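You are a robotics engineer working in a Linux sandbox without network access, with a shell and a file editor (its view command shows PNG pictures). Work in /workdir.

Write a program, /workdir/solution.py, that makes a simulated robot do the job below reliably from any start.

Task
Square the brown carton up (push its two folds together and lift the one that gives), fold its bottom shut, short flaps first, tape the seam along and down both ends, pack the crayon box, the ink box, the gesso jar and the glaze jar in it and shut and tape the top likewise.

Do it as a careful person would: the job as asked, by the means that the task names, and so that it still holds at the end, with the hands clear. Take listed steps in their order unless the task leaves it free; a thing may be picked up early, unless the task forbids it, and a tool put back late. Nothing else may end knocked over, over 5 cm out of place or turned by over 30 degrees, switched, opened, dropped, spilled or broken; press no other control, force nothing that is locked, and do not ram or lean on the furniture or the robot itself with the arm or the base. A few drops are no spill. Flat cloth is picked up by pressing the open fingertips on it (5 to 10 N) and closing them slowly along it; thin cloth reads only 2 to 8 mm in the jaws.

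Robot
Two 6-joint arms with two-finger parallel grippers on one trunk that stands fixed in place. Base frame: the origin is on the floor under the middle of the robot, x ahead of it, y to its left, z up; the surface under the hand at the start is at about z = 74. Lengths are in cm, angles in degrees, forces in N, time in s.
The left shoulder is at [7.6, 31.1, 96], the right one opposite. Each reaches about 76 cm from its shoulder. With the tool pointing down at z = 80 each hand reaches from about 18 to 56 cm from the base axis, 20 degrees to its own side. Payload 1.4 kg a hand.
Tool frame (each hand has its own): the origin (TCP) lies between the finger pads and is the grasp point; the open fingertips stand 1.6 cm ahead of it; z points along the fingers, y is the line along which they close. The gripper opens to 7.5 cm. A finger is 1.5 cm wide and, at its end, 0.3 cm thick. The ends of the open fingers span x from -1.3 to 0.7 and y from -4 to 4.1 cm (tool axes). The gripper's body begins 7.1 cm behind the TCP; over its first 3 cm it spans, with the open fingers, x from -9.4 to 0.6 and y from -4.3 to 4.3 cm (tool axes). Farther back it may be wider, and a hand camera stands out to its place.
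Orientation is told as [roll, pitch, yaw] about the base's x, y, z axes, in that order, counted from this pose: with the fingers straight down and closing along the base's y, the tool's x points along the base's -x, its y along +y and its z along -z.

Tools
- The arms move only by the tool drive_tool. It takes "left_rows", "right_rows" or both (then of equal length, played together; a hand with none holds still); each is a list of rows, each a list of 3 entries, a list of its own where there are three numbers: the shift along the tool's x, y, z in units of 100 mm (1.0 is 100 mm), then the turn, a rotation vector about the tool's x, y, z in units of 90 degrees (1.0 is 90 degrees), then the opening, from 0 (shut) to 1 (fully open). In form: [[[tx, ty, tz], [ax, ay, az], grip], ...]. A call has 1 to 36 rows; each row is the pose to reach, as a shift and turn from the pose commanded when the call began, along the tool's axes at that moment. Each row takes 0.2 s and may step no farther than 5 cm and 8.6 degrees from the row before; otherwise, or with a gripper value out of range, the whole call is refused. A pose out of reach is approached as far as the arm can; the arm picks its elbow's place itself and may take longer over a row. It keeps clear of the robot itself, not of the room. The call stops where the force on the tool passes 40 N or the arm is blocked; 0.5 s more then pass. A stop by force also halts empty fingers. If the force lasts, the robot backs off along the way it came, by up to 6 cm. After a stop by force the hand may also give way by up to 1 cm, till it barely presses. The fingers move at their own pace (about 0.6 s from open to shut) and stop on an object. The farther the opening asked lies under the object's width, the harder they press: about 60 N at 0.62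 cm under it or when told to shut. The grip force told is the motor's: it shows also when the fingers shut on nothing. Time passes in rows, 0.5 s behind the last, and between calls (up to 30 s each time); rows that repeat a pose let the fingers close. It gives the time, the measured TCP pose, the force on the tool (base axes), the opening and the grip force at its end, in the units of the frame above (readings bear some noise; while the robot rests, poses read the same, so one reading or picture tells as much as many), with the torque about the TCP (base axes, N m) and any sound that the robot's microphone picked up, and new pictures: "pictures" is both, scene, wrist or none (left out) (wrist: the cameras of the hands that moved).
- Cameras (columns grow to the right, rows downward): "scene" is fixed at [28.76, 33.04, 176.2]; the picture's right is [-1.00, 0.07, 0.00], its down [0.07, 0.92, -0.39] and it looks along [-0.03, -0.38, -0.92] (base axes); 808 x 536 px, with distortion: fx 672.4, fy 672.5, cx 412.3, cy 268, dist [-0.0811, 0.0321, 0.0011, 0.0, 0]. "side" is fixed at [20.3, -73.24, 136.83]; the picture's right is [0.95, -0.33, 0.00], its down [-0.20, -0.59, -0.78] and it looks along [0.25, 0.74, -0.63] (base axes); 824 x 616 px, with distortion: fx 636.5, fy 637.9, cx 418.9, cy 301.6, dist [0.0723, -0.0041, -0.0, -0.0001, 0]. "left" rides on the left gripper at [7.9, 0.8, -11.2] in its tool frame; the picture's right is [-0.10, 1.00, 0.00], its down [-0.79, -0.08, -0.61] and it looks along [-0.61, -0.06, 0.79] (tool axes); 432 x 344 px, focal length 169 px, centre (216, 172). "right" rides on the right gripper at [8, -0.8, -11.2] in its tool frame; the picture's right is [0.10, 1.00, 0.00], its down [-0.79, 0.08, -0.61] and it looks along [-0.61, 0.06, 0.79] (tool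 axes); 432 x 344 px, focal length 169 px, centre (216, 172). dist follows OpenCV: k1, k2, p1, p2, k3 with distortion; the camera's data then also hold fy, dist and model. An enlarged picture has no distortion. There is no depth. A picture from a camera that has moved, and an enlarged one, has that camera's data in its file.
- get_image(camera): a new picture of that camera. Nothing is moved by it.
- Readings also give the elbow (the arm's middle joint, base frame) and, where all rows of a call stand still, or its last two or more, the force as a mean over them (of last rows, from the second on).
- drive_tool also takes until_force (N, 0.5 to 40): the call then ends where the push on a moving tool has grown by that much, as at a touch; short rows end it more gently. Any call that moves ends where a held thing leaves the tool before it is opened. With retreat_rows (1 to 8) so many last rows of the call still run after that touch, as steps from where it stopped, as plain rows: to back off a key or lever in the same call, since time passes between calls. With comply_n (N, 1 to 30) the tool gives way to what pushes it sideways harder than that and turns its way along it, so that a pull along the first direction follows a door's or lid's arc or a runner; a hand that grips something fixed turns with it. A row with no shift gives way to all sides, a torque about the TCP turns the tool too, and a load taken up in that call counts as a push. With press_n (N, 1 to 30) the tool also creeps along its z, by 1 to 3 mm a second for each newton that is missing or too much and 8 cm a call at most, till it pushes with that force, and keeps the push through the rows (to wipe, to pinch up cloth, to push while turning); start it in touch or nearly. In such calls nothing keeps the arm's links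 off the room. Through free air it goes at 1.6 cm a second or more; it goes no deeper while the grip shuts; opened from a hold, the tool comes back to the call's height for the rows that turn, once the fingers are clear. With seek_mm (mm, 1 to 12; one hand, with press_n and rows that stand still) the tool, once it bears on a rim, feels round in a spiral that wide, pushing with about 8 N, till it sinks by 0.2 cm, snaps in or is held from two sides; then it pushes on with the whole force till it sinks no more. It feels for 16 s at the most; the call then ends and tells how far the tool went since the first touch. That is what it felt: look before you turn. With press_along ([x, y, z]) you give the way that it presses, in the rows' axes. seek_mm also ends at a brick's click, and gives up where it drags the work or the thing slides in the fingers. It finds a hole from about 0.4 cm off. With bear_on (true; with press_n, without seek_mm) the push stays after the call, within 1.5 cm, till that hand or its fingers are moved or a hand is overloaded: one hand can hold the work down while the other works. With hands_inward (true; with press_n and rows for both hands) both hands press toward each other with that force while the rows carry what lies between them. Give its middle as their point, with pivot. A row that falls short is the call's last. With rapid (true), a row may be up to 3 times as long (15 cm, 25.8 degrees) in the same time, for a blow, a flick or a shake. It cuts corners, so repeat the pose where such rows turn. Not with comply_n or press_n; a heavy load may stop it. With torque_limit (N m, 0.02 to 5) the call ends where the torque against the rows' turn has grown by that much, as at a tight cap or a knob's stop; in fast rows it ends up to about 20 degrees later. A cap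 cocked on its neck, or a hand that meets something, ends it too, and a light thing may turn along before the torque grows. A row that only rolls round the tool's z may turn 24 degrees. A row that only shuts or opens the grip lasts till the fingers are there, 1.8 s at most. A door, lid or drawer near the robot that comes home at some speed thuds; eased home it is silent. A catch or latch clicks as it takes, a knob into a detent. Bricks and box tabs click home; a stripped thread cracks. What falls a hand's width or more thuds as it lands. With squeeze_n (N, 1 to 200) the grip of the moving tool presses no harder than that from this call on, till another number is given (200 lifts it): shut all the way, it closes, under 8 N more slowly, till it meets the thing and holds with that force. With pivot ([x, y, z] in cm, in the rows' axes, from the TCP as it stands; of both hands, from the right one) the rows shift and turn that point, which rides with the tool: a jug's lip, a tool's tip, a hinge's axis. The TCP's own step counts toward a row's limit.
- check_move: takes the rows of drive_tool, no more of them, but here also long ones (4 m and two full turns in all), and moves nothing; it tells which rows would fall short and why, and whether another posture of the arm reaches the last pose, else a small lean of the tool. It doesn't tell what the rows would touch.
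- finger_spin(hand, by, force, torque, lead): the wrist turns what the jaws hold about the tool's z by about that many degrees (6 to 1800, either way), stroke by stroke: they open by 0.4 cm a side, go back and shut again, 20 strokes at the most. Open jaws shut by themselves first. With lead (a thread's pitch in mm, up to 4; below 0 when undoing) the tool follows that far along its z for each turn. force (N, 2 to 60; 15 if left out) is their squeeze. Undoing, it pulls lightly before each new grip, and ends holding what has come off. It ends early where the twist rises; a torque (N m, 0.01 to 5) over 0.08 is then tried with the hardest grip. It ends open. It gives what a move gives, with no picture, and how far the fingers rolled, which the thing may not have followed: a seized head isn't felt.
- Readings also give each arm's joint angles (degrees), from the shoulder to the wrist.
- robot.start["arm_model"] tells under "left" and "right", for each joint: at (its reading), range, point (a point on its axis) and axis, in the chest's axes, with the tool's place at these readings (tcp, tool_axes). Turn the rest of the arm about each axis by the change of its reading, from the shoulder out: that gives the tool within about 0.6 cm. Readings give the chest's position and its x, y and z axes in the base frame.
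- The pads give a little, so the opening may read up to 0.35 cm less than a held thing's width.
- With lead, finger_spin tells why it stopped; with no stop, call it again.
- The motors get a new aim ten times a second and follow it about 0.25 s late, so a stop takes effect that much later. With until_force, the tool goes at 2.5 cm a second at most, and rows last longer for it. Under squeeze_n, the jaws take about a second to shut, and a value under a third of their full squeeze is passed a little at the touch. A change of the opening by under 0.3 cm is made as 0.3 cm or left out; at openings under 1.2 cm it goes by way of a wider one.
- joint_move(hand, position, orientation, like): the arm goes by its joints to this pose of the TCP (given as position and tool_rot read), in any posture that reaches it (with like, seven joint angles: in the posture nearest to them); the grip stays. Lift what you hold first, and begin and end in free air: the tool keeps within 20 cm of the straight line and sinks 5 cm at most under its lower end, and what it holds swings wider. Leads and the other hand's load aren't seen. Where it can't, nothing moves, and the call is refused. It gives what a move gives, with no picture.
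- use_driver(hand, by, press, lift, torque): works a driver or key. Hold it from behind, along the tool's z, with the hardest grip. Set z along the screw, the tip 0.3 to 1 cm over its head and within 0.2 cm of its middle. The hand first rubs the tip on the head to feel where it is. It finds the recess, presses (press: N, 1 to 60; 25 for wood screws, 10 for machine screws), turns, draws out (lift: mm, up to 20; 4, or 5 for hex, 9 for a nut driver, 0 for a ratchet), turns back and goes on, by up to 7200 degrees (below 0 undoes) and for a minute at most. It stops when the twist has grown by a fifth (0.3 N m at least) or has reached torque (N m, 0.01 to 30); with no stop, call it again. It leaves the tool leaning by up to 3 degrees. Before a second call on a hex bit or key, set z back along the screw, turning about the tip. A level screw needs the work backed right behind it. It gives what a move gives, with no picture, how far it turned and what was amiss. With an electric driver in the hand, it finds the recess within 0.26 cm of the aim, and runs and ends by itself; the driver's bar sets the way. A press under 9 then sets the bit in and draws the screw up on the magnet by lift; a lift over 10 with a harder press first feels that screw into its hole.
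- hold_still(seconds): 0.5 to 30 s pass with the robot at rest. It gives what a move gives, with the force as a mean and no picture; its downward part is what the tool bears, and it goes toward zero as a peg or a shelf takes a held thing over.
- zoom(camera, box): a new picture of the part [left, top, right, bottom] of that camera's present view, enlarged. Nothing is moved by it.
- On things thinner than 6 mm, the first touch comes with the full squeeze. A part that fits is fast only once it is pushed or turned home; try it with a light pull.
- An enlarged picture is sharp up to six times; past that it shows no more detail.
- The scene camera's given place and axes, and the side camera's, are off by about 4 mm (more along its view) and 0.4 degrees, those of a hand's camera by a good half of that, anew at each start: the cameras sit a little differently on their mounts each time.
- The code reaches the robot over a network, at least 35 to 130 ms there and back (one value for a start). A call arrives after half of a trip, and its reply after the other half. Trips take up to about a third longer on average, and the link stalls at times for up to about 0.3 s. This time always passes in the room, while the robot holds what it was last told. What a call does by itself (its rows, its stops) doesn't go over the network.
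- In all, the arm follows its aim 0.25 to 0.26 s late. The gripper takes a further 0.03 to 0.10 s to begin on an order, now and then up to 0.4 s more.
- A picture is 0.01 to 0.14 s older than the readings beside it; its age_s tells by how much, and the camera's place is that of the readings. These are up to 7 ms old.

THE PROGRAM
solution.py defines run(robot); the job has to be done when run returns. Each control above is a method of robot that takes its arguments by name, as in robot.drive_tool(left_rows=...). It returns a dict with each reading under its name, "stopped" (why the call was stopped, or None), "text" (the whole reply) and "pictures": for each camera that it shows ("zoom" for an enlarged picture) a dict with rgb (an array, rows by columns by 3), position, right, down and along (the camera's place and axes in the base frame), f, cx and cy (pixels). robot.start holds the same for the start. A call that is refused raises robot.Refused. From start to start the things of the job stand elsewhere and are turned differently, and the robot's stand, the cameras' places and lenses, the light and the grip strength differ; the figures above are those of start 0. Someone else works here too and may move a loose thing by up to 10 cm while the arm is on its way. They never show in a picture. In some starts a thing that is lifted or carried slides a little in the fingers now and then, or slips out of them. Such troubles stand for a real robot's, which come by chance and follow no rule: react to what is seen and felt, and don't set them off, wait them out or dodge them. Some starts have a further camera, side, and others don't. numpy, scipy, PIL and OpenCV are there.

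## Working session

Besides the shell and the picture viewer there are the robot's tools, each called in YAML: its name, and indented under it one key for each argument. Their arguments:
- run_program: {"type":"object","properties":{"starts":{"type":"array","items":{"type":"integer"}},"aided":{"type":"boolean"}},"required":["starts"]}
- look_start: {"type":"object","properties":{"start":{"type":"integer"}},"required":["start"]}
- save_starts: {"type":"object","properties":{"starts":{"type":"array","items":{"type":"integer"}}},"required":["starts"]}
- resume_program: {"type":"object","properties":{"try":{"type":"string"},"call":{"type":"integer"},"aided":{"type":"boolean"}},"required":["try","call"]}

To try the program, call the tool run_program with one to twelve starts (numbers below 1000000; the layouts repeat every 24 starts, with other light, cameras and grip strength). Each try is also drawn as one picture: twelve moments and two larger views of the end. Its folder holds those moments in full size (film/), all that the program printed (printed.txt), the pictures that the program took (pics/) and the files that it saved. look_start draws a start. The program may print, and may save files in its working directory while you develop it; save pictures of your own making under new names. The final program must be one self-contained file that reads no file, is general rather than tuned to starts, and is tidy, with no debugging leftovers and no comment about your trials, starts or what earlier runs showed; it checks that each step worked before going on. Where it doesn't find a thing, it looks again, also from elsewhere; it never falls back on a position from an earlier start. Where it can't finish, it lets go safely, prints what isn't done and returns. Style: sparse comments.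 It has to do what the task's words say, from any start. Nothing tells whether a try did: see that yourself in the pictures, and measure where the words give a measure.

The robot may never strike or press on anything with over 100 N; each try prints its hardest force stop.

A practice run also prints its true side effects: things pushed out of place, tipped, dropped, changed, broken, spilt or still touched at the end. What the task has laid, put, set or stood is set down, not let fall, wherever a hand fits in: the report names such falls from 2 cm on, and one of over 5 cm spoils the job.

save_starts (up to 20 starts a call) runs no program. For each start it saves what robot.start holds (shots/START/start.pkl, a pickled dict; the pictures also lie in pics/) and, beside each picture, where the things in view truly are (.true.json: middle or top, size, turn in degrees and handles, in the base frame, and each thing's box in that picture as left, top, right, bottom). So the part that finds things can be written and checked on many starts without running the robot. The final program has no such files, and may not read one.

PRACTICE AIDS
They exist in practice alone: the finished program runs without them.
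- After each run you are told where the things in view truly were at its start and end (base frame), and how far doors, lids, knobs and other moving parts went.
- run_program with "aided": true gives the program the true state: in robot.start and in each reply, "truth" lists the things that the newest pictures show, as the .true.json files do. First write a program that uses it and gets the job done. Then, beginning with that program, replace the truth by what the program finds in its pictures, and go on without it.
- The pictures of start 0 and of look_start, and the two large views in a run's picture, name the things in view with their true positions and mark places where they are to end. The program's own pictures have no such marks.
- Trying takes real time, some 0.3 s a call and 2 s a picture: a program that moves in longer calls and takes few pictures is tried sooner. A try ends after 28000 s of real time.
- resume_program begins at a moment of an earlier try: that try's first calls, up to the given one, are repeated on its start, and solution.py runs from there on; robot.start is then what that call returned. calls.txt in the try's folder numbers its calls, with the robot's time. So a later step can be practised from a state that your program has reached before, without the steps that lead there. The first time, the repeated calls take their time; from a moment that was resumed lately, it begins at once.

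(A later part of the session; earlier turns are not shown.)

```bash
cd /workdir; ls; wc -l src/*; cat src/a_geometry.py src/b_view.py src/c_rig.py
```

```text
__pycache__
dev
pics
runs
shots
solution.py
src
start0
tmp
  228 src/a_geometry.py
  228 src/b_view.py
  181 src/c_rig.py
  108 src/d_calibrate.py
  138 src/e_things.py
  216 src/f_bench.py
  231 src/g_fold.py
  127 src/h_hold.py
  199 src/i_tape.py
  118 src/j_pack.py
  121 src/k_job.py
 1895 total
"""Squares up a carton, tapes its bottom, packs the paint kit in it and tapes the top.

Lengths are in cm, angles in degrees, forces in N. Poses are 4 x 4 matrices in the base frame,
as the cameras see it once arms and cameras have been calibrated against each other.
"""
import re
from copy import deepcopy
from itertools import product

import cv2
import numpy as np
from scipy import ndimage
from scipy.spatial.transform import Rotation

EX, EY, EZ = np.eye(3)
ZERO = np.zeros(3)
DOWN = np.diag([-1.0, 1.0, -1.0])
SIGN = {'left': 1.0, 'right': -1.0}
OTHER = {'left': 'right', 'right': 'left'}


class Trouble(Exception):
    """A step did not go as planned."""


# ---------------------------------------------------------------- geometry

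def norm(v):
    return np.linalg.norm(v, axis=-1)


def unit(v):
    return np.asarray(v, float) / norm(v)[..., None]


def sin(a):
    return np.sin(np.radians(a))


def cos(a):
    return np.cos(np.radians(a))


def bearing(v):
    return np.degrees(np.arctan2(v[1], v[0]))


def wrap(a, period=360.0):
    return (a + period / 2) % period - period / 2


def rot(axis, angle=1.0):
    return cv2.Rodrigues(np.asarray(axis, float) * np.radians(angle))[0]


def rotvec(R):
    return np.degrees(Rotation.from_matrix(R).as_rotvec())


def pose(p=(0, 0, 0), R=np.eye(3)):
    T = np.eye(4)
    T[:3, :3], T[:3, 3] = R, p
    return T


def level(p, yaw=0.0):
    return pose(p, rot(EZ, yaw))


def nudge(x):
    return pose(x[:3], rot(x[3:]))


def inv(T):
    return pose(-T[:3, :3].T @ T[:3, 3], T[:3, :3].T)


def at(T, p):
    return np.asarray(p, float) @ T[:3, :3].T + T[:3, 3]


def moved(T, shift):
    return pose(T[:3, 3] + shift, T[:3, :3])


def apart(A, B):
    """The distance and the turn between two poses."""
    trace = np.trace(A[:3, :3].T @ B[:3, :3])
    return norm(A[:3, 3] - B[:3, 3]), np.degrees(np.arccos(np.clip((trace - 1) / 2, -1, 1)))


def blend(A, B, s):
    return pose(A[:3, 3] * (1 - s) + B[:3, 3] * s, A[:3, :3] @ rot(rotvec(A[:3, :3].T @ B[:3, :3]), s))


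def axes(z, x):
    z = unit(z)
    x = unit(x - z * np.dot(x, z))
    return np.column_stack([x, np.cross(z, x), z])


def tool(p, yaw=0.0, pitch=0.0, roll=0.0, twist=0.0, point=(0, 0, 0)):
    """The tool with its `point` at p; from straight down, pitch points it ahead and roll to the left."""
    R = rot(EZ, yaw) @ rot(EY, -pitch) @ rot(EX, roll) @ DOWN @ rot(EZ, twist)
    return pose(p - R @ point, R)


def carried(T, balls):
    return np.column_stack([at(T, balls[:, :3]), balls[:, 3]])


def beads(a, b, radius, count):
    return np.column_stack([np.linspace(a, b, count), np.full(count, radius)])


def ball_gap(A, B):
    return (norm(A[:, None, :3] - B[None, :, :3]) - A[:, None, 3] - B[None, :, 3]).min()


class Block:
    """A box to keep clear of."""

    def __init__(self, T, low, high):
        self.back, self.low, self.high = inv(T), np.array(low, float), np.array(high, float)

    def gap(self, balls):
        P = at(self.back, balls[:, :3])
        out = np.maximum(self.low - P, P - self.high)
        return (norm(np.maximum(out, 0)) + np.minimum(out.max(1), 0) - balls[:, 3]).min()


# ---------------------------------------------------------------- arms

FINGER = np.array([(0, 0.15, 1.1, 0.55), (-0.6, 0.4, -0.6, 1.0), (-0.8, 0.7, -2.6, 1.3), (-3.0, 0.7, -2.8, 1.2),
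                   (-1.0, 1.2, -5.2, 1.6), (-5.0, 1.0, -4.8, 1.5), (-8.2, 1.2, -6.2, 1.7)])
PALM = np.array([(x, y, -8.2, 2.0) for x in (-7.6, -4.4, -1.2) for y in (-2.6, 2.6)]
                + [(-4.4, 0, -12, 3.2), (-4.4, 0, -16.6, 3.8), (8.5, 0, -12, 2.4), (5, 0, -13.2, 1.2), (1.5, 0, -14, 1.2)])
SPAN = 7.5
TIP = np.array([0, 0, 1.6])


def hand_balls(grip):
    finger = FINGER + [0, grip * SPAN / 2, 0, 0]
    return np.vstack([finger, finger * [1, -1, 1, 1], PALM])


class Arm:
    """Kinematics, softness and calibration of one arm. Joints: turn, shoulder, elbow, pitch, swing, roll."""
    UPPER, FORE, BEND, WRIST, HAND, OFFSET = 26.4, 25.22, 13.76, 7.39, 16.64, 4.39
    LOW = np.array([-148.0, -88, 24, -88, 2, -118])
    HIGH = np.array([173.0, 118, 175, 88, 178, 118])
    # Degrees per N m: what the motors give, and what gives behind them without showing in the readings.
    GIVE = np.degrees(1 / np.array([350, 350, 350, 13.5, 13.5, 10]))
    FLEX = np.array([0, 0.04, 0.04, 0.25, 0.75, 1.0])

    def __init__(self, side):
        self.sign = -SIGN[side]
        self.base = np.array([6.0, 30.0 * SIGN[side], 96.0])
        self.calibrate(np.zeros(18))

    def calibrate(self, x):
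        self.offsets, self.mount = x[:6], nudge(x[6:12])
        self.stand = pose(self.base) @ nudge(x[12:]) @ pose(-self.base)

    def links(self, q):
        """A point on each joint's axis, those axes and the tool, for an ideal arm."""
        s, turned = self.sign, rot(EZ, self.sign * q[0])
        pitched = turned @ rot(EY, q[1] + q[2] + q[3])
        shoulder = self.base + 2.0 * turned[:, 0]
        elbow = shoulder + self.UPPER * turned @ rot(EY, q[1])[:, 2]
        wrist = elbow + self.FORE * turned @ rot(EY, q[1] + q[2] - self.BEND)[:, 2]
        swing = wrist + self.WRIST * pitched[:, 2]
        R = pitched @ rot(EX, s * (q[4] - 90)) @ rot(EZ, s * q[5])
        return (np.array([self.base, shoulder, elbow, wrist, swing, swing]),
                np.array([s * EZ, *[turned[:, 1]] * 3, s * pitched[:, 0], s * R[:, 2]]),
                pose(swing + R @ [self.OFFSET, 0, self.HAND], R))

    def ideal_joints(self, T):
        s, R = self.sign, T[:3, :3]
        v = T[:3, 3] - R @ [self.OFFSET, 0, self.HAND] - self.base
        M = rot(EZ, -bearing(v)) @ R
        pitch = 110 + wrap(bearing([M[2, 2], M[0, 2]]) - 110)
        out, up = norm(v[:2]) - 2.0 - self.WRIST * sin(pitch), v[2] - self.WRIST * cos(pitch)
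        stretch = (out ** 2 + up ** 2 - self.UPPER ** 2 - self.FORE ** 2) / (2 * self.UPPER * self.FORE)
        knee = np.degrees(np.arccos(np.clip(stretch, -1, 1)))
        shoulder = bearing([up, out]) - bearing([self.UPPER + self.FORE * cos(knee), self.FORE * sin(knee)])
        elbow = knee + self.BEND - 100 * max(stretch - 1, 0)
        swing = 90 - s * np.degrees(np.arcsin(np.clip(M[1, 2], -1, 1)))
        return np.array([s * bearing(v), shoulder, elbow, pitch - shoulder - elbow, swing, s * bearing([M[1, 1], M[1, 0]])])

    def joints(self, T):
        return self.ideal_joints(inv(self.stand) @ T)

    def place(self, q):
        return self.stand @ self.links(q)[2]

    def sag(self, q):
        P, A, T = self.links(q)
        masses = [(1.0, (P[1] + P[2]) / 2, 2), (1.0, (P[2] + P[3]) / 2, 3), (0.5, P[4], 4), (0.9, at(T, [-3, 0, -10]), 6)]
        lever = sum(kg * (p - P) * (np.arange(6) < above)[:, None] for kg, p, above in masses)
        return self.FLEX * 0.0981 * (A[:, 1] * lever[:, 0] - A[:, 0] * lever[:, 1])

    def to_readings(self, T):
        q = self.joints(T)
        return self.links(q - self.offsets - self.sag(q))[2]

    def from_readings(self, T, command=None):
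        q = self.ideal_joints(T)
        strain = 0 if command is None else (q - self.ideal_joints(command)) * self.FLEX / self.GIVE
        return self.place(q + self.offsets + self.sag(q + self.offsets) + strain)

    def pushing(self, T, *loads):
        """The aim under which the tool stands at T while it exerts each (force, point of the tool)."""
        q = self.joints(T)
        P, A, U = self.links(q)
        torque = sum((A * np.cross(at(U, point) - P, force)).sum(1) for force, point in loads) / 100
        return self.place(q + (self.GIVE + self.FLEX) * torque)

    def margin(self, q):
        return min(np.minimum(a - self.LOW, self.HIGH - a).min() for a in (q, q - self.offsets))

    def balls(self, q, grip=0.0, load=None):
        """Hand, load, wrist motor, forearm and, as the last five, the upper arm."""
        P, A, T = self.links(q)
        hand = hand_balls(grip) if load is None else np.vstack([hand_balls(grip), load])
        motor = beads(P[4] - 5 * self.sign * A[4], P[4] - 7.5 * self.sign * A[4], 3.3, 2)
        return carried(self.stand, np.vstack([carried(T, hand), motor, beads(P[4], P[3], 4.2, 3), beads(P[3], P[2], 4.2, 6)[1:],
                                              beads(P[2], P[1], 4.8, 6)[1:]]))
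# ---------------------------------------------------------------- pictures

# Ranges of hue (degrees), saturation and value.
COLOURS = {'card': ((24, 46), (60, 190), (25, 300)), 'mat': ((105, 180), (25, 140), (40, 300)),
           'blue': ((198, 268), (30, 300), (20, 300)), 'red': ((-40, 14), (45, 300), (25, 300)),
           'yellow': ((38, 64), (120, 300), (90, 300)), 'white': ((-99, 400), (-99, 32), (195, 300)),
           'tape': ((20, 44), (110, 300), (20, 300)), 'dark': ((-99, 400), (-99, 300), (-99, 105))}


class View:
    """A picture with its camera, and the balls that stand for the robot in it."""

    def __init__(self, picture, T=None, robot=np.zeros((0, 4))):
        self.picture, self.robot = picture, robot
        self.rgb = np.ascontiguousarray(picture['rgb'], np.uint8)
        self.size = np.array(self.rgb.shape[1::-1])
        self.T = pose(picture['position'], axes(picture['along'], np.array(picture['right']))) if T is None else T
        self.eye = self.T[:3, 3]
        self.K = np.array([[picture['f'], 0, picture['cx'] - 0.5], [0, picture.get('fy', picture['f']), picture['cy'] - 0.5], [0, 0, 1]])
        self.dist = np.array(picture.get('dist', np.zeros(5)), float)
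        self.cache = {}

    def at(self, T):
        return View(self.picture, T, self.robot)

    def scale(self, p):
        return self.K[0, 0] / norm(p - self.eye)

    def pixels(self, P):
        Q = (np.asarray(P) - self.eye) @ self.T[:3, :3]
        depth = np.maximum(Q[..., 2], 1e-3)
        x, y = Q[..., 0] / depth, Q[..., 1] / depth
        if self.dist.any():
            k1, k2, p1, p2, k3 = self.dist
            r2 = np.minimum(x * x + y * y, 1.5)
            gain = 1 + r2 * (k1 + r2 * (k2 + r2 * k3))
            x, y = x * gain + 2 * p1 * x * y + p2 * (r2 + 2 * x * x), y * gain + p1 * (r2 + 2 * y * y) + 2 * p2 * x * y
        return np.stack([x * self.K[0, 0] + self.K[0, 2], y * self.K[1, 1] + self.K[1, 2]], -1)

    def rays(self, uv):
        """Directions in the camera's own axes."""
        flat = cv2.undistortPoints(np.asarray(uv, float).reshape(-1, 1, 2), self.K, self.dist).reshape(-1, 2)
        return unit(np.column_stack([flat, np.ones(len(flat))]))

    def unhidden(self):
        """1 where the robot does not cover the picture."""
        if 'unhidden' not in self.cache:
            width, height = self.size // 4
            rays = self.rays(np.mgrid[:height, :width][::-1].reshape(2, -1).T * 4 + 1.5) @ self.T[:3, :3].T
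            to = self.robot[:, :3] - self.eye
            far = norm(to) > self.robot[:, 3] + 2.5
            limit = np.sqrt(1 - ((self.robot[far, 3] + 0.3) / norm(to[far])) ** 2)
            free = (rays @ unit(to[far]).T < limit).all(1).reshape(height, width)
            self.cache['unhidden'] = cv2.resize(free.astype(np.float32), tuple(self.size))
        return self.cache['unhidden']

    def colour(self, name):
        """From -1 to 1: how well each pixel has that colour; 0 where the robot is in the way."""
        if name not in self.cache:
            hsv = cv2.cvtColor(cv2.GaussianBlur(self.rgb, (0, 0), 1.0), cv2.COLOR_RGB2HSV).astype(np.float32)
            hsv[..., 0] = (2 * hsv[..., 0] + 60) % 360 - 60
            low, high = np.array(COLOURS[name], np.float32).T
            depth = np.minimum(hsv - low, high - hsv) / np.float32([4, 12, 12])
            self.cache[name] = np.clip(depth.min(2), -1, 1) * self.unhidden()
        return self.cache[name]

    def edges(self, blur):
        """Edges as the cosine and sine of twice their direction, spread by `blur` pixels."""
        if 'edges' not in self.cache:
            smooth = cv2.GaussianBlur(self.rgb.astype(np.float32), (0, 0), 1.1)
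            dx, dy = cv2.Sobel(smooth, -1, 1, 0), cv2.Sobel(smooth, -1, 0, 1)
            channel = (dx ** 2 + dy ** 2).argmax(2)[..., None]
            dx, dy = (np.take_along_axis(d, channel, 2)[..., 0] for d in (dx, dy))
            strength, angle = cv2.cartToPolar(dx, dy)
            ridge = cv2.Canny(np.int16(4 * dx), np.int16(4 * dy), 20, 40, L2gradient=True) > 0
            weight = ridge * strength ** 2 / (strength ** 2 + 22 ** 2) / np.maximum(abs(np.cos(angle)), abs(np.sin(angle)))
            self.cache['edges'] = -np.dstack([np.cos(2 * angle), np.sin(2 * angle)]) * (weight * self.unhidden())[..., None]
        blur = max(1.0, round(2 * blur) / 2)
        if blur not in self.cache:
            spread = cv2.GaussianBlur(self.cache['edges'], (0, 0), blur) * (2.5 * blur)
            self.cache[blur] = (spread / (1 + norm(spread) ** 4)[..., None] ** 0.25).astype(np.float32)
        return self.cache[blur]

    def sample(self, layer, P):
        return cv2.remap(layer, self.pixels(P).astype(np.float32), None, cv2.INTER_LINEAR)


class Solid:
    """A convex prism with points strewn along its edges and over its ends."""

    def __init__(self, outline, z0, z1, colour, step):
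        A = np.array(outline, float)
        D = np.roll(A, -1, 0) - A
        out = unit(np.column_stack([D[:, 1], -D[:, 0], np.zeros(len(A))]))
        self.planes = np.vstack([np.column_stack([out, -(out[:, :2] * A).sum(1)]), [0, 0, 1, -z1], [0, 0, -1, z0]])
        lines = [(np.r_[a, z], np.r_[d, 0]) for a, d in zip(A, D) for z in (z0, z1)]
        if len(A) == 4:
            lines += [(np.r_[a, z0], (z1 - z0) * EZ) for a in A]
        edges = [(a + s * d, unit(d)) for a, d in lines for n in [round(norm(d) / step + 0.1)] for s in (np.arange(n) + 0.5) / n]
        self.edges, self.along = np.array(edges).transpose(1, 0, 2)
        low, high = A.min(0), A.max(0)
        counts = np.ceil((high - low) / (2 * step)).astype(int)
        grid = low + (high - low) * (np.array(list(np.ndindex(*counts))) + 0.5) / counts
        grid = grid[(grid @ self.planes[:-2, :2].T + self.planes[:-2, 3] < -0.1).all(1)]
        self.faces = np.array([np.r_[p, z] for p in grid for z in (z0, z1)] if colour else []).reshape(-1, 3)
        self.colour = colour


def slab(low, high, colour, step):
    return Solid([low[:2], (high[0], low[1]), high[:2], (low[0], high[1])], low[2], high[2], colour, step)


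def drum(middle, radius, z0, z1, colour, step):
    turns = np.linspace(0, 360, max(8, round(6 * radius / step)), endpoint=False)
    return Solid(np.array(middle) + radius * np.column_stack([cos(turns), sin(turns)]), z0, z1, colour, step)


class Shape:
    """Placed solids, to be compared with pictures."""

    def __init__(self, parts, screens=()):
< truncated lines 372-376 >
...       planes = [solid.planes @ inv(T) for solid, T in [*parts, *screens]]
        self.planes, self.firsts = np.vstack(planes), np.cumsum([0] + [len(p) for p in planes[:-1]])
        self.middle = self.edges.mean(0)

    def gap(self, balls):
        outside = self.planes[:, :3] @ balls[:, :3].T + self.planes[:, 3:]
        return (np.maximum.reduceat(outside, self.firsts) - balls[:, 3]).min()

    def visible(self, P, eye):
        outside = self.planes[:, :3] @ P.T + self.planes[:, 3:] + 0.04
        rate = self.planes[:, :3] @ (eye - P).T
        reach = -outside / np.where(rate == 0, 1e-9, rate)
        enter = np.maximum.reduceat(np.where(rate < 0, reach, 0), self.firsts)
        leave = np.minimum.reduceat(np.where(rate >= 0, reach, 1), self.firsts)
        return (np.maximum(enter, 0) >= np.minimum(leave, 1)).all(0)

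    def matches(self, view, blur, shifts):
        """The edge points in sight, how much of an edge each stands for, and for each shift how well each is matched."""
        seen = self.visible(self.edges, view.eye)
        P, scale = self.edges[seen], view.scale(self.middle)
        if not len(P):
            return P, np.zeros(0), np.zeros((len(shifts), 0)), np.zeros((len(shifts), 0))
        run = (view.pixels(P + 0.01 * self.along[seen]) - view.pixels(P)) / (0.01 * scale)
        angle = 2 * np.arctan2(run[:, 1], run[:, 0])
        found = view.sample(view.edges(blur * scale), P + shifts[:, None])
        return (P, np.minimum(1, 1.5 * norm(run)), found[..., 0] * np.cos(angle) + found[..., 1] * np.sin(angle),
                view.sample(view.unhidden(), P + shifts[:, None]))

    def compare(self, view, blur, shifts=np.zeros((1, 3))):
        """For each shift: the match of edges, that of colours, and the share of the shape that is in sight."""
        _, weight, match, sight = self.matches(view, blur, shifts)
        colour, seen = np.zeros(len(shifts)), self.visible(self.faces, view.eye)
        for name in set(self.colours[seen]):
            P = self.faces[seen & (self.colours == name)]
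            colour = colour + view.sample(view.colour(name), P + shifts[:, None]).sum(1) / len(self.faces)
        return np.array([match @ weight / len(self.edges), colour, sight @ weight / len(self.edges)])

    def explains(self, views):
        """The length of the pictures' edges that it accounts for, each counted once, less what it wrongly expects."""
        total = 0.0
        for view in views:
            P, _, match, sight = self.matches(view, 0.25, np.zeros((1, 3)))
            uv = view.pixels(P) / view.scale(self.middle)
            total += ((match - 0.3 * sight) / np.maximum(1 - norm(uv[:, None] - uv), 0).sum(1)).sum()
        return total

    def score(self, views, blur, shifts=np.zeros((1, 3))):
        return sum([1, 0.5, -0.15] @ self.compare(view, blur, shifts) * min(1, view.scale(self.middle) / 7) for view in views)

    def quality(self, views):
        """The share of the edges in sight that is found, likewise of the colour, and how much is in sight."""
        edge, colour, sight = sum(self.compare(view, 0.15)[:, 0] for view in views)
        return edge / max(sight, 1e-3), colour / max(sight, 1e-3), sight


def clearest(shape, views, count):
    worth = lambda view: shape.compare(view, 0.4)[2, 0] * min(view.scale(shape.middle), 9) * unit(view.eye - shape.middle)[2]
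    return sorted(views, key=worth, reverse=True)[:count]


def sweep(build, guess, views, reach, turn, turn_step):
    """The best place (x, y, yaw, ...) on a grid round the guess."""
    line = np.arange(-round(reach / 0.7), round(reach / 0.7) + 1) * 0.7
    shifts = np.array([(x, y, 0) for x in line for y in line if x * x + y * y <= (reach + 0.5) ** 2])
    best = (-np.inf, None)
    for yaw in np.arange(-round(turn / turn_step), round(turn / turn_step) + 1) * turn_step:
        x = np.array(guess, float)
        x[2] += yaw
        scores = build(x).score(views, 0.5, shifts)
        x[:2] += shifts[scores.argmax(), :2]
        best = max(best, (scores.max(), x), key=lambda entry: entry[0])
    return best[1]


def refine(build, guess, views, steps, blurs=(0.4, 0.2, 0.1)):
    """Climbs to the best match, one parameter at a time; a step of 0 leaves a parameter alone."""
    x = np.array(guess, float)
    for blur in blurs:
        best = build(x).score(views, blur)[0]
        for size in (blur, blur / 2):
            for _ in range(5):
                before = best
                for move in np.diag(np.array(steps, float) * size)[np.flatnonzero(steps)]:
                    for trial in (x + move, x - move):
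                        score = build(trial).score(views, blur)[0]
                        if score > best:
                            best, x = score, trial
                            break
                if best == before:
                    break
    return x


def colour_plan(views, name, z):
    """How far the views agree on a colour at height z, on a grid of 1 cm. Also gives the grid's points."""
    X, Y = np.mgrid[15:95, -80:50]
    P = np.dstack([X, Y, np.full(X.shape, z)])
    steep = [np.clip(-unit(P - view.eye)[..., 2], 0, 1) ** 2 for view in views]
    votes = sum(view.sample(view.colour(name), P) * w for view, w in zip(views, steep))
    voters = sum(view.sample(view.unhidden(), P) * w for view, w in zip(views, steep))
    return (votes + voters) / 2 / (voters + 0.1), P[..., :2]


# ---------------------------------------------------------------- moving and looking

TRUNK = [Block(np.eye(4), [-8, -46, 0], [16.4, 46, 86]), Block(np.eye(4), [-8, -3.5, 0], [-1.5, 3.5, 200])]
PARK = {'left': tool([22, 58, 100], 40, 20), 'right': tool([22, -55, 100], -40, 20)}


def spaced(last, stations, cm, deg):
    """Steps of at most that size from the hands' last poses through the stations."""
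    steps = []
    for station in stations:
        count = int((np.array([apart(last[side], T) for side, T in station.items()]) / [cm, deg]).max()) + 1
        steps += [{side: blend(last[side], T, (i + 1) / count) for side, T in station.items()} for i in range(count)]
        last = station
    return steps


class Rig:
    """The robot, spoken to in calibrated poses."""

    def __init__(self, robot):
        self.robot, self.now = robot, robot.start
        self.arm = {side: Arm(side) for side in SIGN}
        self.sent = {side: self.reading(side) for side in SIGN}
        self.grip = {side: min(1.0, self.width(side) / SPAN) for side in SIGN}
        self.load, self.weight, self.aims = dict.fromkeys(SIGN), dict.fromkeys(SIGN, (ZERO, ZERO)), {}
        self.adrift, self.stop = set(), {}
        self.lens = {camera: View(robot.start['pictures'][camera]) for camera in ('scene', *SIGN)}
        self.mount = {side: inv(self.sent[side]) @ self.lens[side].T for side in SIGN}
        self.scene_error = np.eye(4)
        self.heard = ''

    def reading(self, side):
        R = Rotation.from_euler('xyz', self.now[side + '_tool_rot'], degrees=True).as_matrix()
        return pose(self.now[side + '_position'], R @ DOWN)

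    def tcp(self, side):
        return self.arm[side].from_readings(self.reading(side), self.sent[side])

    def aim(self, side):
        return self.aims[side] if side in self.aims else self.tcp(side)

    def width(self, side):
        return self.now[side + '_grip_width']

    def balls(self, side, loaded=True):
        arm = self.arm[side]
        return arm.balls(arm.joints(self.tcp(side)), min(1.0, self.width(side) / SPAN), self.load[side] if loaded else None)

    def play(self, steps, **options):
        """Sends the hands through their poses, a step to a row, bearing what they carry."""
        told = [{side: self.arm[side].to_readings(self.arm[side].pushing(T, self.weight[side])) for side, T in step.items()} for step in steps]
        told, self.heard = spaced(self.sent, told, 4.9, 8.5), ''
        while told:
            batch, told = told[:36], told[36:]
            rows = {side + '_rows': [[(D[:3, 3] / 10).tolist(), (rotvec(D[:3, :3]) / 90).tolist(), float(self.grip[side])]
                                     for D in (inv(self.sent[side]) @ step[side] for step in batch)] for side in batch[0]}
            try:
                self.now = self.robot.drive_tool(pictures='none', **rows, **options)
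            except self.robot.Refused as refusal:
                raise Trouble(f'a move was refused: {refusal}')
            self.heard += str(self.now.get('heard') or '')
            self.stop.update({side: self.tcp(side) for side in SIGN if self.now['stopped'] or self.width(side) > 1})
            short = np.zeros(2)
            if self.now['stopped'] or 'out of reach' in self.now['text']:
                short = np.array(re.findall(r'short by ([\d.]+) cm and ([\d.]+) deg', self.now['text']) or [(9, 9)], float)
                self.adrift = set(SIGN)
            if self.now['stopped'] or (short > [1, 3]).any():
                self.sent.update({side: self.reading(side) for side in batch[0]})
                self.aims.update({side: self.tcp(side) for side in batch[0]})
                raise Trouble(f'a move was cut short: {self.now["stopped"] or "out of reach"}')
            self.sent.update(batch[-1])
        self.aims.update(steps[-1])

    def glide(self, *stations, cm=2.5, deg=6.0, rest=0, **options):
        """Straight moves through the stations, each a pose for one hand or both."""
        for station in stations:
            for side, T in station.items():
                if self.arm[side].margin(self.arm[side].joints(T)) < 0:
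                    raise Trouble(f'a pose is out of reach of the {side} arm')
        steps = spaced({side: self.aim(side) for side in SIGN}, stations, cm, deg)
        self.play(steps + steps[-1:] * rest, **options)

    def settle(self, poses, points, within=0.07):
        """Corrects the aims until each hand's point stands where its pose has it. Returns the corrections."""
        trims = dict.fromkeys(poses, ZERO)
        for _ in range(6):
            self.glide({side: moved(T, trims[side]) for side, T in poses.items()}, cm=1.0, rest=1)
            misses = {side: at(T, points[side]) - at(self.tcp(side), points[side]) for side, T in poses.items()}
            if all(abs(miss[2]) < within and norm(miss) < 3 * within for miss in misses.values()):
                break
            trims = {side: np.clip(trims[side] + 0.8 * misses[side], -1.2, 1.2) for side in poses}
        return trims

    def jaws(self, side, grip, **options):
        self.grip[side] = grip
        self.play([{side: self.aim(side)}] * 2, **options)
        return self.width(side)

    def wait(self, seconds):
        self.now = self.robot.hold_still(seconds=seconds)

    def clearance(self, side, q, blocks, other=None, grip=None, load=None):
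        balls = self.arm[side].balls(q, self.grip[side] if grip is None else grip, self.load[side] if load is None else load)
        gaps = [block.gap(balls) for block in blocks] + [block.gap(balls[:-5]) - 1 for block in TRUNK]
        return min(gaps + ([] if other is None else [ball_gap(balls, other) - 1.5]))

    def route(self, side, start, goal, blocks):
        """Postures that lead round the blocks and the other arm."""
        arm, other = self.arm[side], self.balls(OTHER[side]) + [0, 0, 0, 3.5]
        room = lambda q: self.clearance(side, q, blocks, other)
        ends = [(q, room(q)) for q in (start, goal)]
        need = lambda q: min([3.0] + [gap - 0.3 + 0.06 * norm(q - end) for end, gap in ends])

        def free(a, b):
            shares = np.linspace(0, 1, int(abs(b - a).max() / 2.5) + 2)[1:]
            return all(room(q) >= need(q) for q in a + np.outer(shares, b - a))

        if free(start, goal):
            return [start, goal]
        random, trees = np.random.default_rng(0), ([[start]], [[goal]])
        for attempt in range(1500):
            tree, far = trees[attempt % 2], trees[1 - attempt % 2]
            q = start + (goal - start) * random.random() + random.normal(size=6) * min(45, 10 + attempt / 4)
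            branch = min(tree, key=lambda b: norm(b[-1] - q))
            q = branch[-1] + (q - branch[-1]) * min(1, 40 / norm(q - branch[-1]))
            if arm.margin(q) > 5 and free(branch[-1], q):
                tree.append(branch + [q])
                link = min(far, key=lambda b: norm(b[-1] - q))
                if free(q, link[-1]):
                    way = (tree[-1] + link[::-1])[::1 if attempt % 2 == 0 else -1]
                    short, i = way[:1], 0
                    while i < len(way) - 1:
                        i = next(j for j in range(len(way) - 1, i, -1) if j == i + 1 or free(way[i], way[j]))
                        short.append(way[i])
                    return short
        raise Trouble(f'the {side} arm finds no free way')

    def travel(self, side, T, blocks, cm=3.8, deg=7.5):
        arm = self.arm[side]
        if arm.margin(arm.joints(T)) < 0:
            raise Trouble(f'a pose is out of reach of the {side} arm')
        way = self.route(side, arm.joints(self.aim(side)), arm.joints(T), blocks)
        path = []
        for a, b in zip(way, way[1:]):
            probe = [arm.place(q) for q in np.linspace(a, b, 11)]
            count = int(10 * (np.array([apart(A, B) for A, B in zip(probe, probe[1:])]) / [cm, deg]).max()) + 1
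            path += [arm.place(q) for q in np.linspace(a, b, count + 1)[1:]]
        self.play([{side: T} for T in path + path[-1:]])
        if side in self.adrift:
            self.anchor(side)

    def anchor(self, side):
        """After a stop the pose that the arm was last told is unknown; an absolute move sets it anew."""
        T = self.sent[side]
        angles = Rotation.from_matrix(T[:3, :3] @ DOWN).as_euler('xyz', degrees=True)
        try:
            self.now = self.robot.joint_move(hand=side, position=T[:3, 3].tolist(), orientation=angles.tolist(),
                                             like=list(self.now[side + '_joint angles']))
            self.adrift.discard(side)
        except self.robot.Refused:
            pass

    def camera_pose(self, camera):
        if camera == 'scene':
            return self.lens[camera].T @ self.scene_error
        return self.tcp(camera) @ self.mount[camera] @ self.arm[camera].mount

    def view(self, camera, target=None, radius=None):
        """A new picture; with a target, enlarged to that radius round it."""
        T = self.camera_pose(camera)
        if target is None:
            picture = self.robot.get_image(camera=camera)['pictures'][camera]
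        else:
            whole = self.lens[camera].at(T)
            half = np.clip(radius * whole.scale(target) / whole.size[1], 0.08, 0.5) * whole.size
            middle = np.clip(whole.pixels(target), half, whole.size - half)
            box = np.r_[middle - half, middle + half].astype(int).tolist()
            picture = self.robot.zoom(camera=camera, box=box)['pictures']['zoom']
        return View(picture, T, np.vstack([self.balls(side, False) for side in SIGN]))
```

```bash
cd /workdir; cat src/d_calibrate.py src/e_things.py
```

```text
# ---------------------------------------------------------------- calibration

# Varied postures from which the hand cameras see the table.
POSTURES = {
    'left': [(30, 11, 105, 45, 108, 15), (36, 4, 101, 42, 96, -29), (5, -9, 109, 66, 56, -72), (15, 14, 88, 45, 58, -93),
             (17, 17, 113, 34, 64, -88), (-7, -7, 147, 24, 37, -106), (73, 22, 83, 48, 117, -78), (69, 8, 86, 67, 101, -106),
             (18, 24, 76, 59, 52, 42), (1, 24, 68, 62, 57, 66), (45, 30, 94, 30, 77, 73)],
    'right': [(8, 18, 113, 59, 118, 16), (-34, 4, 136, 6, 65, 33), (-18, 12, 125, -4, 83, 11), (-47, -17, 114, 72, 44, -13),
              (0, -25, 137, 23, 86, 55), (15, 7, 78, 70, 112, 106), (37, 51, 51, 69, 124, 93), (7, 13, 123, -5, 95, 104),
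              (30, 44, 54, 65, 84, -36), (35, 38, 82, 45, 83, -80), (-12, 0, 96, 56, 49, -81)]}
# Expected errors: joint offsets, camera mount and stand of each arm, then the scene camera.
ARM_SPREAD = [1.5, 1.5, 1.5, 3, 3, 4] + [0.15] * 6 + [0.6, 0.6, 0.3, 0.3, 0.3, 0.01]
SPREAD = np.array(ARM_SPREAD * 2 + [0.3, 0.3, 0.5, 0.25, 0.25, 0.25])
OWN_FINGERS = np.array([(0.5, 0.41), (0.61, 0.62), (0.72, 0.7), (0.72, 0.84), (0.65, 1), (0.35, 1), (0.29, 0.84), (0.29, 0.68), (0.39, 0.62)])


def features(view, on_hand):
    mask = np.full(view.rgb.shape[:2], 255, np.uint8)
    if on_hand:
        cv2.fillPoly(mask, [(OWN_FINGERS * view.size).astype(np.int32)], 0)
    keys, marks = cv2.SIFT_create(contrastThreshold=0.02).detectAndCompute(cv2.cvtColor(view.rgb, cv2.COLOR_RGB2GRAY), mask)
    if len(keys) < 2:
        return np.zeros((2, 3)), np.zeros((2, 128)), np.zeros(2)
    sizes = np.degrees([key.size / view.K[0, 0] for key in keys])
    return view.rays(np.array([key.pt for key in keys]) - 0.25), np.sqrt(marks / marks.sum(1, keepdims=True)), sizes


def matches(shots):
    """For each feature seen twice: both pictures, both rays and the noise to expect."""
    found, pairs = [features(view, camera in SIGN) for camera, view in shots], []
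    for i, j in product(range(len(shots)), repeat=2):
        if j < i and norm(shots[i][1].eye - shots[j][1].eye) > 4:
            (rays_i, marks_i, sizes_i), (rays_j, marks_j, sizes_j) = found[i], found[j]
            likeness = marks_i @ marks_j.T
            best = likeness.argmax(1)
            second, first = np.sqrt(np.maximum(2 - 2 * np.partition(likeness, -2)[:, -2:], 0)).T
            good = np.flatnonzero((first < 0.75 * second) & (likeness.argmax(0)[best] == np.arange(len(best))))
            if len(good) >= 6:
                pairs.append((np.full(len(good), i), np.full(len(good), j), rays_i[good], rays_j[best[good]],
                              0.06 + 0.02 * np.maximum(sizes_i[good], sizes_j[best[good]])))
    if not pairs:
        raise Trouble('the cameras have nothing in common to calibrate by')
    return [np.concatenate(column) for column in zip(*pairs)]


def miss(A, B, rays_a, rays_b):
    """By what angle each pair of rays fails to meet."""
    a, b = np.einsum('nij,nj->ni', A[:, :3, :3], rays_a), np.einsum('nij,nj->ni', B[:, :3, :3], rays_b)
    across = unit(B[:, :3, 3] - A[:, :3, 3])
    na, nb = np.cross(across, a), np.cross(across, b)
    return np.degrees((na * b).sum(1) / np.sqrt(norm(na) ** 2 + norm(nb) ** 2 + 1e-3))


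def adjust(cameras, pairs):
    """The errors under which most rays meet, and how many do. `cameras` gives the pictures' poses for given errors."""
    x, step = np.zeros(len(SPREAD)), 1e-3
    C = cameras(x)
    near = abs(miss(C[pairs[0]], C[pairs[1]], pairs[2], pairs[3])) < 9
    i, j, rays_i, rays_j, noise = (column[near] for column in pairs)
    nudges, rows = [nudge(d * step) for d in np.eye(6)], np.arange(len(i))
    for scale in np.repeat([2, 0.6, 0.2, 0.1], 4):
        C = cameras(x)
        error = miss(C[i], C[j], rays_i, rays_j)
        by_camera = np.zeros((len(i), len(C), 6))
        for k, N in enumerate(nudges):
            by_camera[rows, i, k] = miss((C @ N)[i], C[j], rays_i, rays_j) - error
            by_camera[rows, j, k] = miss(C[i], (C @ N)[j], rays_i, rays_j) - error
        changes = [np.linalg.inv(C) @ cameras(x + d * step) for d in np.eye(len(x))]
        by_error = np.array([np.column_stack([D[:, :3, 3], rotvec(D[:, :3, :3])]).ravel() for D in changes])
        J = by_camera.reshape(len(i), -1) @ by_error.T / step ** 2
        spread = np.maximum(noise, scale)
        weight = 0.3 / (spread * (1 + (error / spread) ** 2)) ** 2
        x = x - np.linalg.solve(J.T @ (J * weight[:, None]) + np.diag(SPREAD ** -2), J.T @ (weight * error) + x / SPREAD ** 2)
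    C = cameras(x)
    return x, int((abs(miss(C[i], C[j], rays_i, rays_j)) < 2 * noise).sum())


def calibrate(rig, blocks):
    """Finds the errors of arms and cameras from features seen in several pictures. Returns the corrected views."""
    shots, readings = [], []
    rig.grip = dict.fromkeys(SIGN, 0.0)
    for side in SIGN:
        rig.travel(side, PARK[side], blocks)
    for side in SIGN:
        for T in [rig.arm[side].place(np.array(q, float)) for q in POSTURES[side]]:
            rig.travel(side, T, blocks)
            shots.append((side, rig.view(side)))
            readings.append(rig.reading(side))
        rig.travel(side, PARK[side], blocks)
    shots += [('scene', rig.view('scene')), ('scene', rig.view('scene', np.array([52, -12, 76]), 36))]
    seen = [(side, rig.arm[side].ideal_joints(T)) for (side, _), T in zip(shots, readings)]
    seen = [(side, q + rig.arm[side].sag(q)) for side, q in seen]

    def cameras(x):
        for side, part in zip(SIGN, (x[:18], x[18:36])):
            rig.arm[side].calibrate(part)
        rig.scene_error = nudge(x[36:])
        hands = [rig.arm[side].place(q + rig.arm[side].offsets) @ rig.mount[side] @ rig.arm[side].mount for side, q in seen]
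        return np.array(hands + [rig.camera_pose('scene')] * 2)

    x, agreeing = adjust(cameras, matches(shots))
    rig.aims.clear()
    if agreeing < 300:
        raise Trouble('arms and cameras could not be calibrated')
    return [View(view.picture, T, carried(T @ inv(view.T), view.robot) if camera in SIGN else view.robot)
            for (camera, view), T in zip(shots, cameras(x))]




# ---------------------------------------------------------------- the things

class Thing:
    """Something that rests on the table. Its state `x` begins with x, y, yaw and the table's height.

    `width` is what the jaws read on it, `balls` cover it, and `weight` is a force with the point where it acts.
    """

    def __init__(self, name, solids, colour, top, spin, width=0.0, balls=None, weight=(1.0, ZERO), rest=np.eye(4)):
        self.name, self.solids, self.colour, self.top, self.spin = name, solids, colour, top, spin
        self.width, self.balls, self.weight, self.rest = width, balls, weight, rest
        self.length = max((np.ptp(solid.edges[:, 0]) for solid in solids), default=0)
        self.x = np.zeros(4)
        self.steps = [1, 1, spin, 0]

    def frame(self, x=None):
        x = self.x if x is None else x
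        return level([x[0], x[1], x[3]], x[2])

    def parts(self, x=None):
        return [(solid, self.frame(x) @ self.rest) for solid in self.solids]

    def shape(self, x=None, screens=()):
        return Shape(self.parts(x), screens)

    def fit(self, views, reach, turn, screens=(), steps=None):
        """The state near the known one that suits the pictures best, and how well it does."""
        build = lambda x: self.shape(x, screens)
        views = clearest(build(self.x), views, 5)
        x = sweep(build, self.x, views[:3], reach, turn if self.spin else 0, self.spin or 1)
        x = refine(build, x, views, steps or self.steps)
        edge, colour, sight = build(x).quality(views)
        return x, edge * (sight > 0.25) + 0.25 * min(colour, 0)


def box(name, size, colour):
    """The ways in which a box can rest: flat, and on its side."""
    ways = []
    for half in np.array([size, np.take(size, [0, 2, 1])]) / 2:
        balls = beads(half * [-0.6, 0, 1], half * [0.6, 0, 1], half[1:].max(), 3)
        ways.append(Thing(name, [slab(half * [-1, -1, 0], half * [1, 1, 2], colour, 0.5)], colour, 2 * half[2], 10, 2 * half[1], balls))
    return ways


def jar(name, colour):
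    """The ways in which a jar can rest: upright, and on its side."""
    return [Thing(name, [drum((0, 0), 2.5, 0, 4, colour, 0.5)], colour, 4.0, 0, 5.0, np.array([(0, 0, 2, 2.7)])),
            Thing(name, [drum((0, 0), 2.5, -2, 2, None, 0.5)], colour, 5.0, 10, 4.0, np.array([(0, 0, 2.5, 2.7)]),
                  rest=pose(2.5 * EZ, rot(EX, 90)))]


class Leaflet(Thing):
    def __init__(self):
        super().__init__('leaflet', [slab((0, -21, -0.3), (30.2, 21, 0), None, 1.5)], None, 26.2, 3)

    def frame(self, x=None):
        return super().frame(x) @ pose(R=rot(EY, -60))


# The tape gun as it lies, from under the middle of its roll; x runs from the handle toward the roller.
HANDLE, ROLLER, ROLLER_RADIUS = np.array([-12.6, -2.6, 2.8]), np.array([10.55, -6.0, 2.8]), 1.15


def tape_gun():
    solids = [slab(HANDLE - [6.4, 0.98, 1.55], HANDLE + [6.4, 0.98, 1.7], 'red', 0.7), drum((0, 0), 5.35, 0.4, 5.2, 'tape', 0.7),
              drum((0, 0), 3.77, 0.3, 5.3, 'red', 0.7), drum(ROLLER[:2], ROLLER_RADIUS, 0.35, 5.25, 'dark', 0.5)]
    balls = np.array([(x, -2.6, 2.8, 2.0) for x in (-17.4, -14.6, -11.6, -8.6, -5.6)]
                     + [(3 * cos(a), 3 * sin(a), 2.8, 2.9) for a in range(0, 360, 52)]
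                     + [(*p, z, 1.5) for p in ((6.4, -4.1), (6.4, -1.6), (10.3, -5.6)) for z in (1.3, 4.2)] + [(9.4, -3.4, 1.1, 1.1)])
    return Thing('tape gun', solids, 'red', 5.3, 4, 2.0, balls, (4.8, np.array([-2.6, -1.1, 2.8])))


def goods():
    return [box('crayon box', (10.5, 5.0, 2.4), 'blue'), box('ink box', (9.5, 4.5, 3.6), 'red'),
            jar('gesso jar', 'white'), jar('glaze jar', 'yellow')]


def ways_of(thing):
    return next(ways for ways in goods() if ways[0].name == thing.name)


LENGTH, WIDTH, HEIGHT, FLAP, BOARD = 22.0, 16.0, 10.1, 8.0, 0.35
FAR, RIGHT, NEAR, LEFT = range(4)
SHORT, LONG = (LEFT, RIGHT), (NEAR, FAR)
WALLS = {size: slab((0, -HEIGHT / 2, 0), (size, HEIGHT / 2, BOARD), 'card', 1.0) for size in (LENGTH, WIDTH)}
FLAPS = {size: slab((0.3, 0, 0), (size - 0.3, FLAP, BOARD), 'card', 1.0) for size in (LENGTH, WIDTH)}


class Carton(Thing):
    """Its state goes on with the corner's angle (90 is square) and how far each upper flap is folded in.

    While it lies on its side, the flaps that point away from the robot count as the upper ones.
    """

    def __init__(self):
        super().__init__('carton', [], 'card', 1.0, 3)
        self.x = np.array([0, 0, 0, 0, 2.0, 0, 0, 0, 0])
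        self.lying, self.lower = True, np.zeros(4)
        self.steps = [1, 1, 3, 0, 4, 0, 0, 0, 0]

    def frame(self, x=None):
        """About its middle: y along it, z through it toward the upper flaps."""
        x = self.x if x is None else x
        if self.lying:
            return super().frame(x) @ pose((BOARD + WIDTH / 2 * sin(x[4])) * EZ, rot(EY, 90))
        return super().frame(x) @ pose((HEIGHT / 2 + max(BOARD, FLAP * cos(self.lower[FAR]))) * EZ)

    def rim(self, spot=()):
        return self.frame(np.r_[spot, self.x[len(spot):]]) @ pose(HEIGHT / 2 * EZ)

    def parts(self, x=None):
        x = self.x if x is None else x
        across = np.array([-sin(x[4]), -cos(x[4]), 0]) * WIDTH
        T, start, parts = self.frame(x), (LENGTH * EY - across) / 2, []
        for side, size, up, down in zip((-LENGTH * EY, across, LENGTH * EY, -across), (LENGTH, WIDTH) * 2, x[5:], self.lower):
            wall = T @ pose(start, np.column_stack([unit(side), -EZ, np.cross(EZ, unit(side))]))
            hinge = HEIGHT / 2 - (BOARD if size == WIDTH else 0)
            parts += [(WALLS[size], wall), (FLAPS[size], wall @ pose([0, hinge, 0], rot(EX, -down))),
                      (FLAPS[size], wall @ pose([size, -hinge, 0], rot(EZ, 180) @ rot(EX, -up)))]
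            start = start + side
        return parts

    def bent(self, flaps, angle):
        """Its shape with some upper flaps at another angle."""
        x = self.x.copy()
        x[[5 + flap for flap in flaps]] = angle
        return self.shape(x)

    def scan(self, views, flaps, angles):
        """Sets these upper flaps to whichever of the angles suits the pictures best."""
        self.x[[5 + flap for flap in flaps]] = max(angles, key=lambda angle: self.bent(flaps, angle).explains(views))

    def tip_over(self):
        if self.lying:
            self.x[4:], self.lower = [180 - self.x[4], *self.lower], self.x[5:].copy()
        self.lying = not self.lying
```

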